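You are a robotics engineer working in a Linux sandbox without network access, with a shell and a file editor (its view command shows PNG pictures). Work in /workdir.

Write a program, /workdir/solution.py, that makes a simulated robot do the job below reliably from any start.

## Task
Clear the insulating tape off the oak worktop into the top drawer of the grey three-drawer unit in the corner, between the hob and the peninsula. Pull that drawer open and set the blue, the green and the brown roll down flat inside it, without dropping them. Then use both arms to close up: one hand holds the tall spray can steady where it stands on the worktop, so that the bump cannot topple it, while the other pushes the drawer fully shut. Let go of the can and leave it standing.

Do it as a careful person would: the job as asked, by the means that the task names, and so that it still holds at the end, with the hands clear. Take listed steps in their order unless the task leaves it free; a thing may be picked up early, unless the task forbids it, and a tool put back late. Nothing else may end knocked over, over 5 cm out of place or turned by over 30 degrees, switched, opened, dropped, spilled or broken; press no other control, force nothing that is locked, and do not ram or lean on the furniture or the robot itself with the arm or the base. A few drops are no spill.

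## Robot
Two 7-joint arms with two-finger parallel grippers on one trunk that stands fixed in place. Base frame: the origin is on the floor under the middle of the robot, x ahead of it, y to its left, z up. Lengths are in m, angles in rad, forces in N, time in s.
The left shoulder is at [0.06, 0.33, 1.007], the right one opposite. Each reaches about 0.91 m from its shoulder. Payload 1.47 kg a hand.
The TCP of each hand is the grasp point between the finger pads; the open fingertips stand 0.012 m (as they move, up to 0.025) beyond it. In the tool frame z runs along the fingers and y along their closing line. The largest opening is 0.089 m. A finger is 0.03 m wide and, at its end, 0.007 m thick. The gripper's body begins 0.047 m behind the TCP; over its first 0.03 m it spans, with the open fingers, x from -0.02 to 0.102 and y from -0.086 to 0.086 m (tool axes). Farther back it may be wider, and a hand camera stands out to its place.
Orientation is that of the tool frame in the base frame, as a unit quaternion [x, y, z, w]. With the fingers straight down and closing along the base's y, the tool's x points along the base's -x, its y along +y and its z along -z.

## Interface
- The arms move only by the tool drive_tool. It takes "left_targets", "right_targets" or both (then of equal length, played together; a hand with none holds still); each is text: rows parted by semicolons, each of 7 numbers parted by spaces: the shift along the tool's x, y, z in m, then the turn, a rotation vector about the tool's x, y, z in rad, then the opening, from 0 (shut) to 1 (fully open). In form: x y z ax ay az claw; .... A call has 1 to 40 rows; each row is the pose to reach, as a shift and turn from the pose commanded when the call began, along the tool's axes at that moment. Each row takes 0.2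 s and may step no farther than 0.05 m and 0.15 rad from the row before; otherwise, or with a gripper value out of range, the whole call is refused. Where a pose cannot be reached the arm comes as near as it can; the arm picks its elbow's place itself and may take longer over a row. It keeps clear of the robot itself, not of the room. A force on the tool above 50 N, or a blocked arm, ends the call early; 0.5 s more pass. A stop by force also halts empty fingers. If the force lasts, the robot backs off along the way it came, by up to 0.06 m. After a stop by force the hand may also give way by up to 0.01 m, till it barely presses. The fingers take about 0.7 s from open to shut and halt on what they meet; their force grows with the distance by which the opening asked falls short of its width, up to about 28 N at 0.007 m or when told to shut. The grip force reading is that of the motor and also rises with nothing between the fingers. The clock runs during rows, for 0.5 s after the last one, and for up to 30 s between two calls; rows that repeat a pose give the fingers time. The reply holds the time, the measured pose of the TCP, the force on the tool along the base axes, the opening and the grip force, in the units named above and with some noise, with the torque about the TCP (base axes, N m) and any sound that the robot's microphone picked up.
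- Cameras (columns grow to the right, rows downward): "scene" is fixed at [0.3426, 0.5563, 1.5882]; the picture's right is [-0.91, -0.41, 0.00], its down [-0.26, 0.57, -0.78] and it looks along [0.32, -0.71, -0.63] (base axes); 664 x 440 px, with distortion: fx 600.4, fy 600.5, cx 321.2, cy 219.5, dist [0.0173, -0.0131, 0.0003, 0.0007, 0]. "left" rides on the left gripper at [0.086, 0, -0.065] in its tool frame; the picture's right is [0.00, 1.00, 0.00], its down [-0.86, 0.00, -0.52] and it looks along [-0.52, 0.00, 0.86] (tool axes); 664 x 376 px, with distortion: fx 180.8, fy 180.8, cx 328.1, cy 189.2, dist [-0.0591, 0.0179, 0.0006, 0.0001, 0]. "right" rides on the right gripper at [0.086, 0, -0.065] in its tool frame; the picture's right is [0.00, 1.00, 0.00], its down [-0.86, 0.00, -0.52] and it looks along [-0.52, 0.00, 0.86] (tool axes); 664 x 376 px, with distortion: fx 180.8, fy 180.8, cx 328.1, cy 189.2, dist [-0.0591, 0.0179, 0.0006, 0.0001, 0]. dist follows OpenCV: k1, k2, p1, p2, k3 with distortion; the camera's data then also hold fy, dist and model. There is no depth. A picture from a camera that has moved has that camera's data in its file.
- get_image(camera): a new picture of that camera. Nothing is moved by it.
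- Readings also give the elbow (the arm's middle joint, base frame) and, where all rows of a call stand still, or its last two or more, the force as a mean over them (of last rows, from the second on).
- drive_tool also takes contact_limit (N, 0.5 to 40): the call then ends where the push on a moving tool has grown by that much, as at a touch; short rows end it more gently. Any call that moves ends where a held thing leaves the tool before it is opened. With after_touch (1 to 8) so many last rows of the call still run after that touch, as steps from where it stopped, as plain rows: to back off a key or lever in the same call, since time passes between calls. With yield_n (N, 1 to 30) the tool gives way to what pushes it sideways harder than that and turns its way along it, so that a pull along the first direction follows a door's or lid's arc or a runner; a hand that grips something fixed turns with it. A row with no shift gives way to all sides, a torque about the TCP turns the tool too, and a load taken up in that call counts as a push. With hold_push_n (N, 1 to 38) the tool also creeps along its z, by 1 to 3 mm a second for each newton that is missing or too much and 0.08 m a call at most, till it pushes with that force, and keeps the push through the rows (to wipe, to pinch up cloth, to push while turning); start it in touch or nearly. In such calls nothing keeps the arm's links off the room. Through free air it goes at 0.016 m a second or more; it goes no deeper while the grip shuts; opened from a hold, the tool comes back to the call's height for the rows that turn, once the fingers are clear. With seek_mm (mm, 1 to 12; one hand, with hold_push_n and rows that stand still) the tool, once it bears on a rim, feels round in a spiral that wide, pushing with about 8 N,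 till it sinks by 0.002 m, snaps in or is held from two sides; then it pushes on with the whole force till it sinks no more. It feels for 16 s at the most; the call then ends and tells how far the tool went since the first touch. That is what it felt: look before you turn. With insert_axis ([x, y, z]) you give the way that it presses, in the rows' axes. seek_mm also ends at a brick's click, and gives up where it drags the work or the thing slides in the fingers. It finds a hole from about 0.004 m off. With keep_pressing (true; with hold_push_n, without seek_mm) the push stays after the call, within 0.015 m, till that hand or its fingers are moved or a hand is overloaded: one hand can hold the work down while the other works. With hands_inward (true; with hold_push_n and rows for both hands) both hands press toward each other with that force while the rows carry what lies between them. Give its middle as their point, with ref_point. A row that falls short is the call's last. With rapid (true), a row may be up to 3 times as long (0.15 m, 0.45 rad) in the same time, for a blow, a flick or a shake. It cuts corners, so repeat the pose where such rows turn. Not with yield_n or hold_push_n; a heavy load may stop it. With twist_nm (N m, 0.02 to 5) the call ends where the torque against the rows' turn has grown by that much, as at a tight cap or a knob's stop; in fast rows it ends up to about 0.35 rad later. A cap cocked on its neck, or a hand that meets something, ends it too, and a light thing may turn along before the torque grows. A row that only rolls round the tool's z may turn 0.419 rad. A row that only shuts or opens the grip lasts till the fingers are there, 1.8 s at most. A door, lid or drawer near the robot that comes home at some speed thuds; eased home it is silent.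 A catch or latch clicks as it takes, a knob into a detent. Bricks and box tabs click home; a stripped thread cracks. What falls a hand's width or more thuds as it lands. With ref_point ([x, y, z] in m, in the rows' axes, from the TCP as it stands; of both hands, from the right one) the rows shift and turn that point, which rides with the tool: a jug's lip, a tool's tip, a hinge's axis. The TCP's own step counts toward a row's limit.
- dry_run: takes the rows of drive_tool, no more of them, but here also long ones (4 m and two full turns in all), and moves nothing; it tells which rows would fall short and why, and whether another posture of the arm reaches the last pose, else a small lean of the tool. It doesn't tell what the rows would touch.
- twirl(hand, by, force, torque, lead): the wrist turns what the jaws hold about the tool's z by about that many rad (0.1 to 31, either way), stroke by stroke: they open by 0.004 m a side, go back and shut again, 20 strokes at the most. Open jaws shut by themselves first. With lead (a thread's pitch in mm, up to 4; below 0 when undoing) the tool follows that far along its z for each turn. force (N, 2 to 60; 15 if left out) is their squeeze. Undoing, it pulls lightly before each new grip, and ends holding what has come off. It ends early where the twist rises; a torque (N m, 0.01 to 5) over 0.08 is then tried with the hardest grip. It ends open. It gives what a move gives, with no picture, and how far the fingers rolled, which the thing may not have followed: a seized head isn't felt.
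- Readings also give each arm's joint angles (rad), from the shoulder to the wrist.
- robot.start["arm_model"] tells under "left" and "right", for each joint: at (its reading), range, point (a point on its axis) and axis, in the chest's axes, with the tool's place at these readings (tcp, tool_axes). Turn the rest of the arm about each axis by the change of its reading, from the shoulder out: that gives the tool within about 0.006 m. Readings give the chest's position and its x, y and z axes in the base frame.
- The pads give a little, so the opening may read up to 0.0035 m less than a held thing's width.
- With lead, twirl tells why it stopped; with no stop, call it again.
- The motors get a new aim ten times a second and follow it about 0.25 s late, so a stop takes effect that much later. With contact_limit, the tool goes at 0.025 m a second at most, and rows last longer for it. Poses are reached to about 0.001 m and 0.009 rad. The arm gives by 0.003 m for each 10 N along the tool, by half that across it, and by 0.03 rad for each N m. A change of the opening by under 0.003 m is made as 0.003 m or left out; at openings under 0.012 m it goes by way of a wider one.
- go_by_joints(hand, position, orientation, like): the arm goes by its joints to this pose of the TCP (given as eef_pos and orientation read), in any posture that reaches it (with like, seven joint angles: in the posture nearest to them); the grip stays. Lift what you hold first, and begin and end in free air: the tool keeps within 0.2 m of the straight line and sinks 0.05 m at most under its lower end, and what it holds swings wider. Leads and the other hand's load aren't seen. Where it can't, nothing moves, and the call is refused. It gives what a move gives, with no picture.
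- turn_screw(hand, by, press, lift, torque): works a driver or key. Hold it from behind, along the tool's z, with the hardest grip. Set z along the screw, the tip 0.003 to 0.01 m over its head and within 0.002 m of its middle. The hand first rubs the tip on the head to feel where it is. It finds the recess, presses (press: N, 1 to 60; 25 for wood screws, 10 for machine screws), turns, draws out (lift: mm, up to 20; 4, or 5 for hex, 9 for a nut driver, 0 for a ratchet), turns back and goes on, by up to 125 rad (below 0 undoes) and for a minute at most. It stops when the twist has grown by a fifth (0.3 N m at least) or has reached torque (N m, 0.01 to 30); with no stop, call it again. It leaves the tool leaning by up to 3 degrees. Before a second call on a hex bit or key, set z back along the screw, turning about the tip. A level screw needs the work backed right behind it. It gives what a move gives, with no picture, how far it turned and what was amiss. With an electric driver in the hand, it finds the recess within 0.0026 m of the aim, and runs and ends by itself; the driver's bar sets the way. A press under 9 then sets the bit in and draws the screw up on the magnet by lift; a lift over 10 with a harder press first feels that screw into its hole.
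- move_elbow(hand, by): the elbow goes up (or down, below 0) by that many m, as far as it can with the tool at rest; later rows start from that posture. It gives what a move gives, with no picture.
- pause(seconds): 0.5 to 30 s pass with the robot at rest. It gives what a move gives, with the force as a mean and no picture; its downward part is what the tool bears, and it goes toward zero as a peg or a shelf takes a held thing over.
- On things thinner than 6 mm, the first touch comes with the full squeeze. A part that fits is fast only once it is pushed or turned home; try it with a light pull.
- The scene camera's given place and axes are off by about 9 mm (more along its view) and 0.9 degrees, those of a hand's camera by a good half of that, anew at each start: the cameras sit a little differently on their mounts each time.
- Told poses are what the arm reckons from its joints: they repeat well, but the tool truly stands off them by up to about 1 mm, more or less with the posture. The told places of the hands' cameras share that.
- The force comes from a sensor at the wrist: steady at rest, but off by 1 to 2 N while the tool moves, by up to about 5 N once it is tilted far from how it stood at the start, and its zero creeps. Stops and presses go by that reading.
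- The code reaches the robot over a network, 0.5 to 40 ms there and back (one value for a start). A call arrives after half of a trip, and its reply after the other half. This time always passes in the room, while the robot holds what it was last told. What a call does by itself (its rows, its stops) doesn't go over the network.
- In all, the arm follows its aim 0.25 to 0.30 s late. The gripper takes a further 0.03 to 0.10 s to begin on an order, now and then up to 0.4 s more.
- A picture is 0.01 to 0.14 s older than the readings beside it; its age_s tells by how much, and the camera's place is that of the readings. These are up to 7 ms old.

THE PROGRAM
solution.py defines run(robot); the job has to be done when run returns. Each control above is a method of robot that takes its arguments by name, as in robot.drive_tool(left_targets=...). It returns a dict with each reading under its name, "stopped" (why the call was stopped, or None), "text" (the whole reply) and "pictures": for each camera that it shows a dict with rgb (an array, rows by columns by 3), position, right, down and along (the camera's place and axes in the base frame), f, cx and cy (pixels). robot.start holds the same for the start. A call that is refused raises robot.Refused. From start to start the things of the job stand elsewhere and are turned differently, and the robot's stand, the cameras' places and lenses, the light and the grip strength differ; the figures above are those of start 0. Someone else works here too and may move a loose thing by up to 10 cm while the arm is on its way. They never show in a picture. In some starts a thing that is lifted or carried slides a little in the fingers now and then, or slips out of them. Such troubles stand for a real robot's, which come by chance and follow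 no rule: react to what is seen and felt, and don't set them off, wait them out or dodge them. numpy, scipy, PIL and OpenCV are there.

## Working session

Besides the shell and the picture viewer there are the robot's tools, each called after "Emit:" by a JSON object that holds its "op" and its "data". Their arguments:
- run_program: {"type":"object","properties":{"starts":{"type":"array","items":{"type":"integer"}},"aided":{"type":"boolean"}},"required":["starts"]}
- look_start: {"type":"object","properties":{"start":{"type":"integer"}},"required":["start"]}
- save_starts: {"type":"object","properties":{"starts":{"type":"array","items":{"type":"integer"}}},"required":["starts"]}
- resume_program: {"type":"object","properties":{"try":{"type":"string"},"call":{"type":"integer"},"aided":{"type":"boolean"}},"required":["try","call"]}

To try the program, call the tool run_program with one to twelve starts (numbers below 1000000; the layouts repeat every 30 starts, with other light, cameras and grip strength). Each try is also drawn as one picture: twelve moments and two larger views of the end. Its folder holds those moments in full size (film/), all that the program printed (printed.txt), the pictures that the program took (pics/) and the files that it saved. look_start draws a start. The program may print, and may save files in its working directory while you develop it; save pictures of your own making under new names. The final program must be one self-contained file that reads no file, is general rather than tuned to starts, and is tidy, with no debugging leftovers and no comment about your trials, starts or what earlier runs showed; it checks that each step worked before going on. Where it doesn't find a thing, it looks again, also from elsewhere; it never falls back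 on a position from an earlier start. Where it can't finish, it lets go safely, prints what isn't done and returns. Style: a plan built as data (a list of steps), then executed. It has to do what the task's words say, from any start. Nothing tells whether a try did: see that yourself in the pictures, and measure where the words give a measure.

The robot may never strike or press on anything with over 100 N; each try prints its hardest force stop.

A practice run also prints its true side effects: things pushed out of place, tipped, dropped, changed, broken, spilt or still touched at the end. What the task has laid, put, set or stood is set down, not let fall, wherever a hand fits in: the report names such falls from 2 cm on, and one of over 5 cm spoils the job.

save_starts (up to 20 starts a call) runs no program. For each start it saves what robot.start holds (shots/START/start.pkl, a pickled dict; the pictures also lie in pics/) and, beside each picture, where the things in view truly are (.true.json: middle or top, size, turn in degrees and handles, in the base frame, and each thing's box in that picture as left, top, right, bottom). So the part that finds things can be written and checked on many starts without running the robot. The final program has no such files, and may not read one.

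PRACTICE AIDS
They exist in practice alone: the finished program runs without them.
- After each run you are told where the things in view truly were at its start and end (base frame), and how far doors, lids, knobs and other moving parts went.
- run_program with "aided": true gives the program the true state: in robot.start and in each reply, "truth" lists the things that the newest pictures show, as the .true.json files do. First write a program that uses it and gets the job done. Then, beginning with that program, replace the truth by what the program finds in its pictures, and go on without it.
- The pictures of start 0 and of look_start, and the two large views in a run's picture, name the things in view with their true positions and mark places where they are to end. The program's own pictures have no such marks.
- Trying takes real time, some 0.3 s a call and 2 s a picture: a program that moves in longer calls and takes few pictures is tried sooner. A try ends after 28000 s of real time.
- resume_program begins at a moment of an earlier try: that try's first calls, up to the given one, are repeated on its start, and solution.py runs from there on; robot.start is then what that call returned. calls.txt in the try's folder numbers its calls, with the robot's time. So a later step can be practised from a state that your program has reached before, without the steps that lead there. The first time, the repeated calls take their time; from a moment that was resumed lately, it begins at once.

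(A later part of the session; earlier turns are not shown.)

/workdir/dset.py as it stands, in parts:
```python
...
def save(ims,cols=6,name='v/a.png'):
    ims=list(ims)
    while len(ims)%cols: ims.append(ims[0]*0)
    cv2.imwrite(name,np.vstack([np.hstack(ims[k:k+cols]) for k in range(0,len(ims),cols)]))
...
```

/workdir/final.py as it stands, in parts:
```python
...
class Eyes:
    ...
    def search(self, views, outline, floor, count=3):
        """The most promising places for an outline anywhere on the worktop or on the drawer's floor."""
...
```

View /workdir/runs/032_start202/film.png

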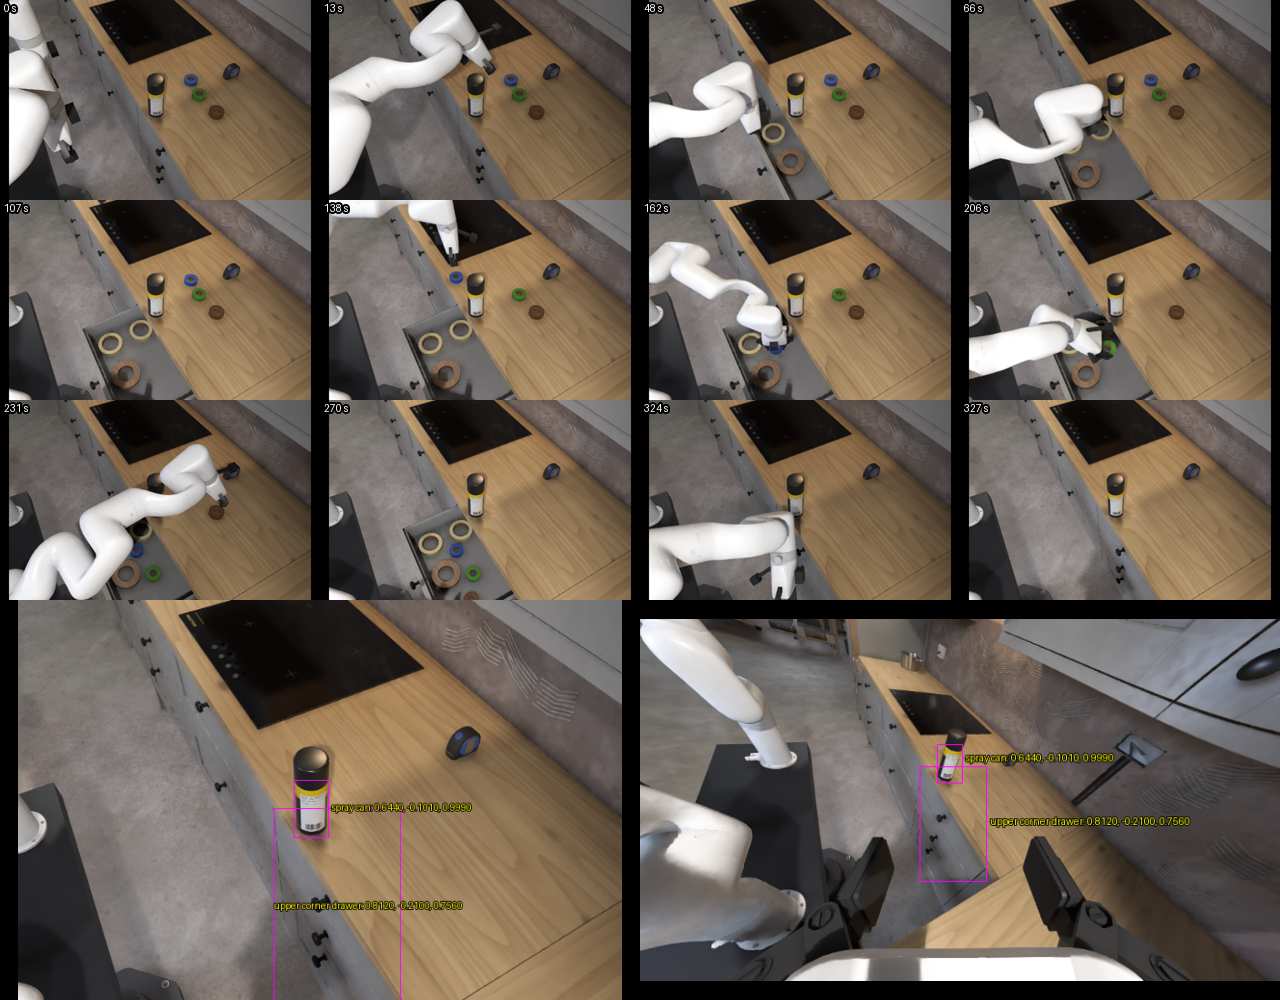

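```bash
cd /workdir && cat > brk.py <<'E'
import re, glob, os, json
import numpy as np
from PIL import Image, ImageDraw
rows=[]
for s in "030_start184 031_start191 031_start194 031_start195 031_start197 032_start205 032_start208".split():
    k=''.join('i' if 'get_image' in l else 'd' if 'drive_tool' in l else 'j' if 'go_by_joints' in l else '' for l in open(f'runs/{s}/calls.txt'))
    m=re.search(r'iiiddiiidiii(dj|j)|iiidddiiidj', k)
    n0=k[:m.start()].count('i'); n1=k[:m.end()].count('i')
    fs=sorted(glob.glob(f'runs/{s}/pics/*.png'), key=lambda f:(int(os.path.basename(f).split('_')[0]), f))
    fs=[f for f in fs if not os.path.basename(f).startswith('000_')] if len(fs)>k.count('i') else fs
    a,b=fs[n0:n0+3],fs[n1-3:n1]
    print(s,len(fs),k.count('i'),[os.path.basename(f) for f in a+b])
    tiles=[]
    for cam in ('scene','left','right'):
        for g in (a,b):
            f=[x for x in g if x.endswith(cam+'.png')][0]
            im=Image.open(f).convert('RGB')
            if cam!='scene': im=im.crop((150,40,514,340))
            tiles.append(im.resize((int(im.width*250/im.height),250)))
    row=Image.new('RGB',(sum(t.width for t in tiles),250)); x=0
    for t in tiles: row.paste(t,(x,0)); x+=t.width
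    ImageDraw.Draw(row).text((4,4),s,fill=(255,255,0)); rows.append(row)
out=Image.new('RGB',(max(r.width for r in rows),250*len(rows)))
for i,r in enumerate(rows): out.paste(r,(0,250*i))
out.save('v/broken_off.png'); print(out.size)
E
python brk.py
```

```text
030_start184 89 89 ['060_left.png', '061_right.png', '062_scene.png', '070_left.png', '071_right.png', '072_scene.png']
031_start191 93 93 ['135_left.png', '136_right.png', '137_scene.png', '144_left.png', '145_right.png', '146_scene.png']
031_start194 90 90 ['101_left.png', '102_right.png', '103_scene.png', '108_left.png', '109_right.png', '110_scene.png']
031_start195 87 87 ['062_left.png', '063_right.png', '064_scene.png', '069_left.png', '070_right.png', '071_scene.png']
031_start197 92 92 ['106_left.png', '107_right.png', '108_scene.png', '115_left.png', '116_right.png', '117_scene.png']
032_start205 88 88 ['068_left.png', '069_right.png', '070_scene.png', '075_left.png', '076_right.png', '077_scene.png']
032_start208 92 92 ['070_left.png', '071_right.png', '072_scene.png', '080_left.png', '081_right.png', '082_scene.png']
(1966, 1750)
```

View /workdir/v/broken_off.png

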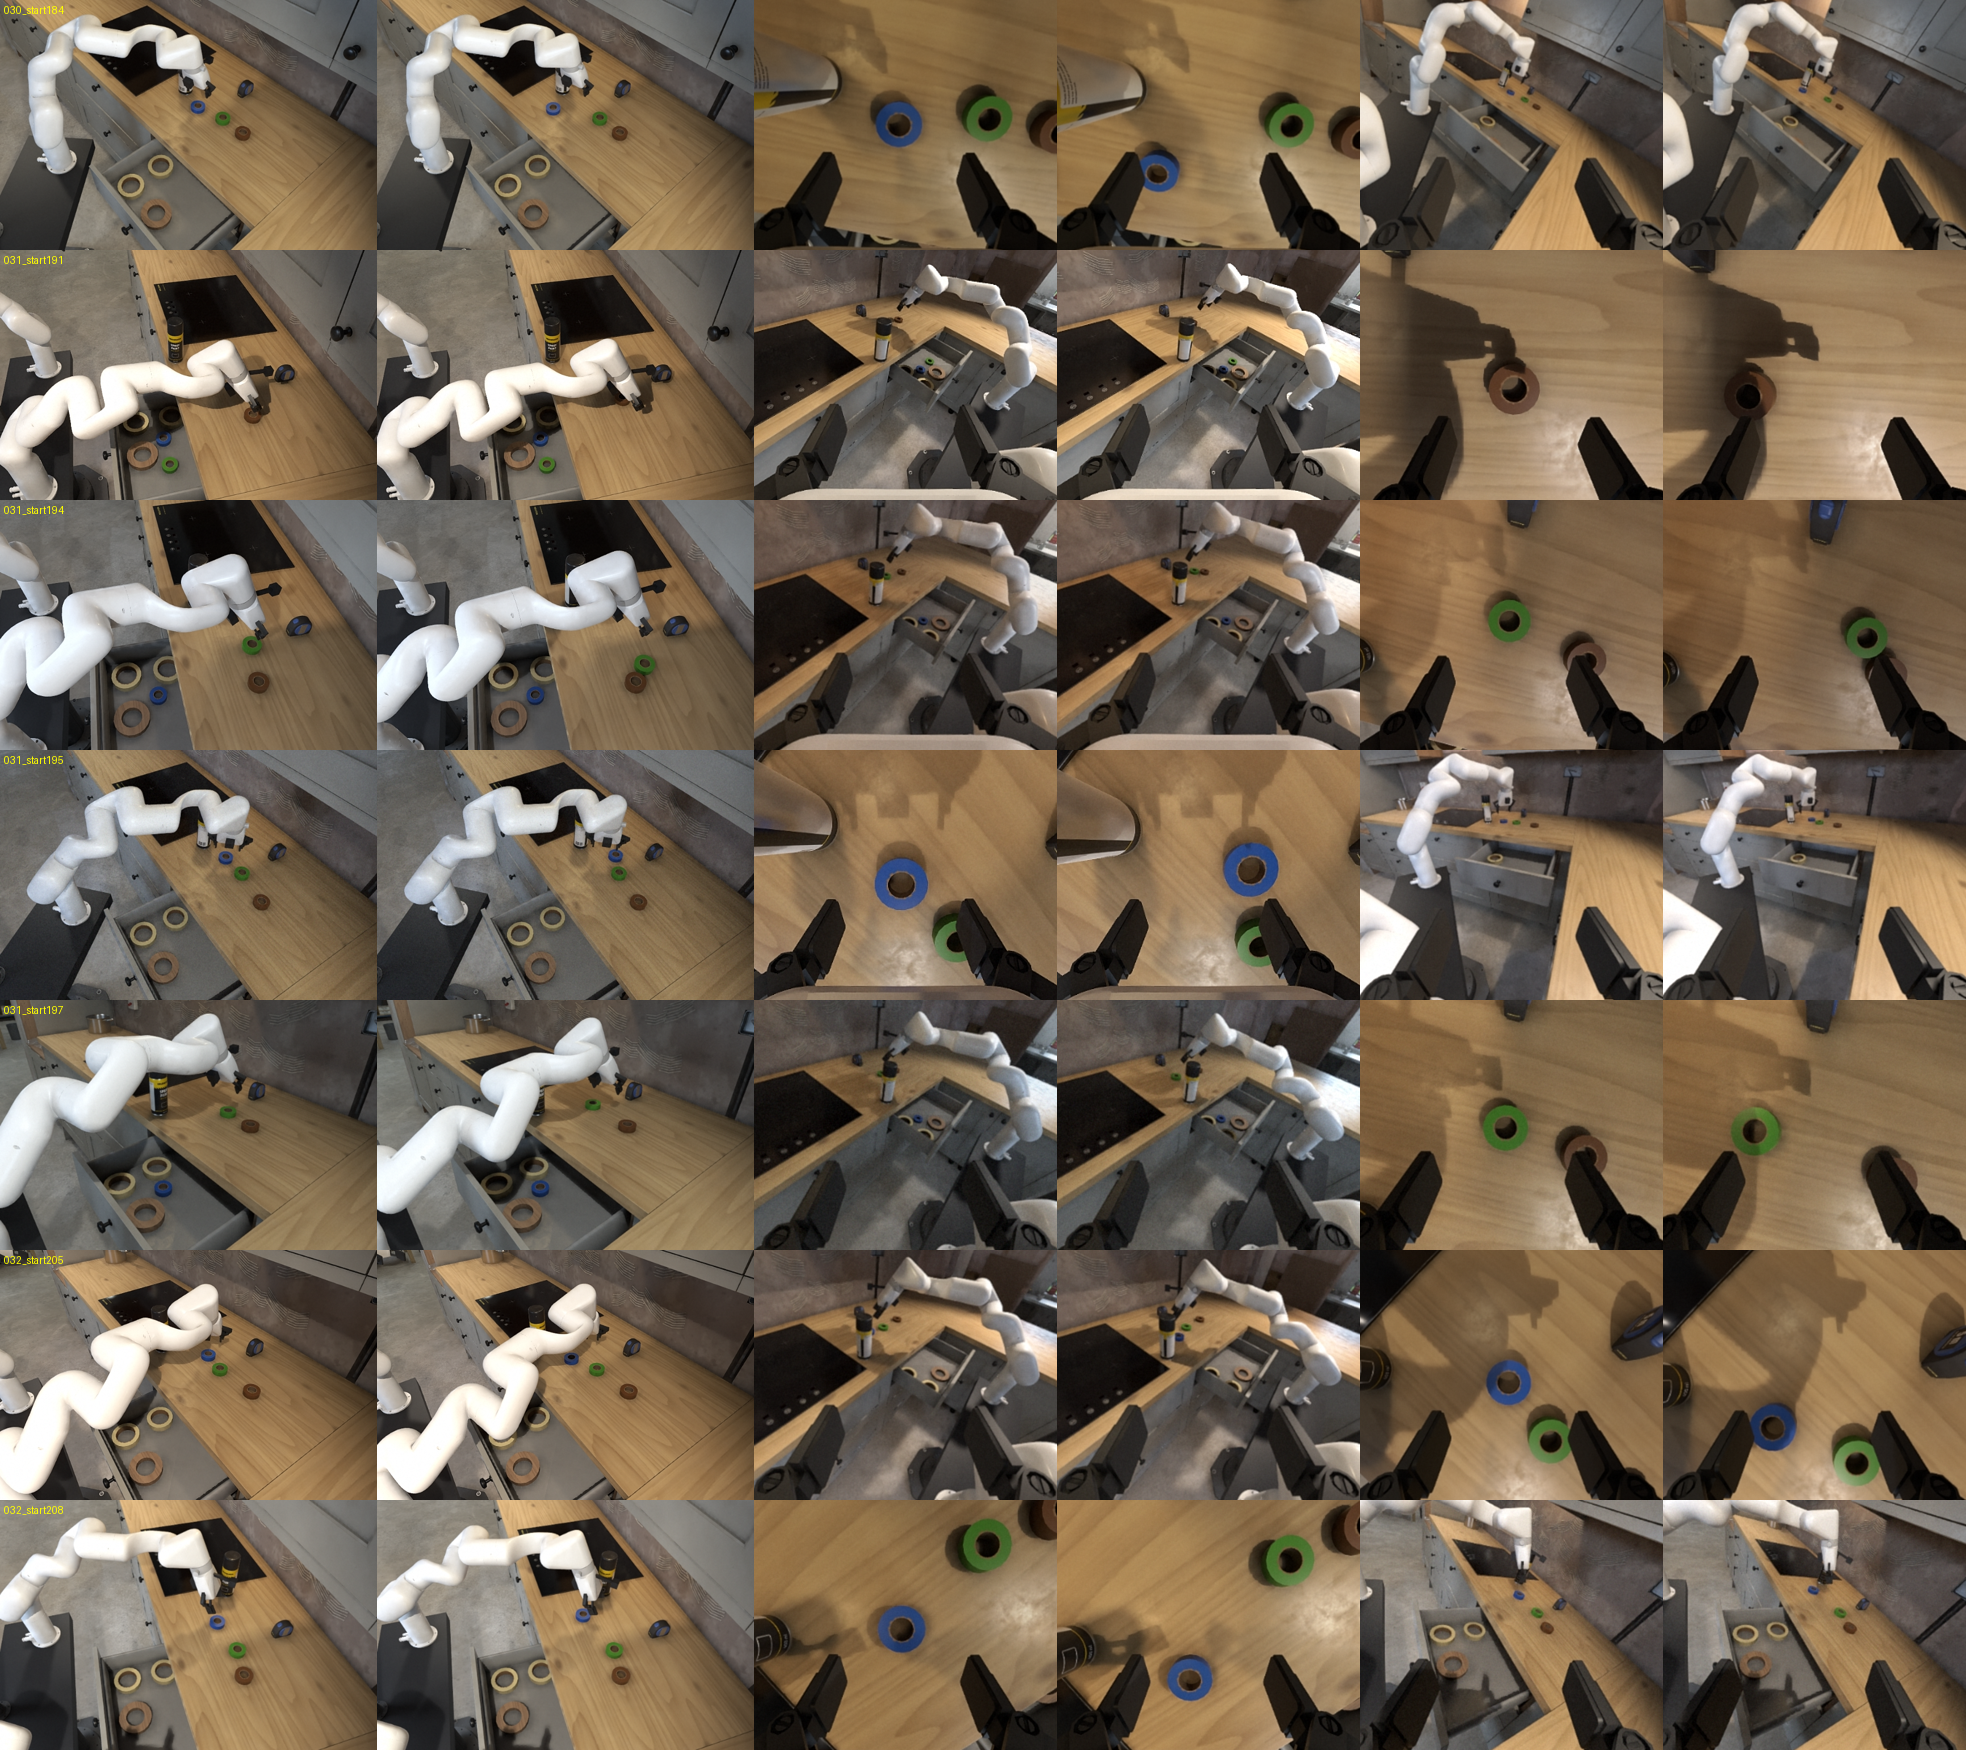

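```bash
cd /workdir && for d in runs/03[012]_start*; do cmp -s solution.py $d/solution.py || echo "differs: $d"; done; python -m py_compile solution.py && echo compiles; grep -n "open(\|truth\|pickle\|imwrite\|\.save(\|print(" solution.py; sed -n '/^PLAN\|^def run/,$p' solution.py | tail -50
```

```text
compiles
1651:            print(f"Could not draw back: {trouble}.")
1676:            print(f"Stopped: {trouble}. Not done: " + "; ".join(what for what, _, _ in PLAN[number:]) + ".")
1678:    print("Done.")
PLAN = [
    ("find the drawer unit", Job.find_counter, ()),
    ("find the rolls and the can", Job.survey, ()),
    ("pull the drawer open by its knob", Job.pull_knob, ()),
    ("draw the drawer wide", Job.draw_wide, ()),
    ("look for room in the drawer", Job.inspect_drawer, ()),
    *((f"set the {name} roll in the drawer", Job.stow, (name, False)) for name in ROLLS),
    ("get every roll to lie in the drawer", Job.check_rolls, ()),
    ("hold the spray can", Job.hold_can, ()),
    ("push the drawer shut", Job.push_shut, ()),
    ("let go of the can", Job.release_can, ()),
    ("draw both hands back and see the can standing", Job.withdraw, ()),
]


def run(robot):
    job = Job(robot)
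    for number, (_, step, arguments) in enumerate(PLAN):
        try:
            step(job, *arguments)
        except Exception as trouble:  # whatever the cause, the hands have to let go safely
            job.let_go()
            print(f"Stopped: {trouble}. Not done: " + "; ".join(what for what, _, _ in PLAN[number:]) + ".")
            return
    print("Done.")
```

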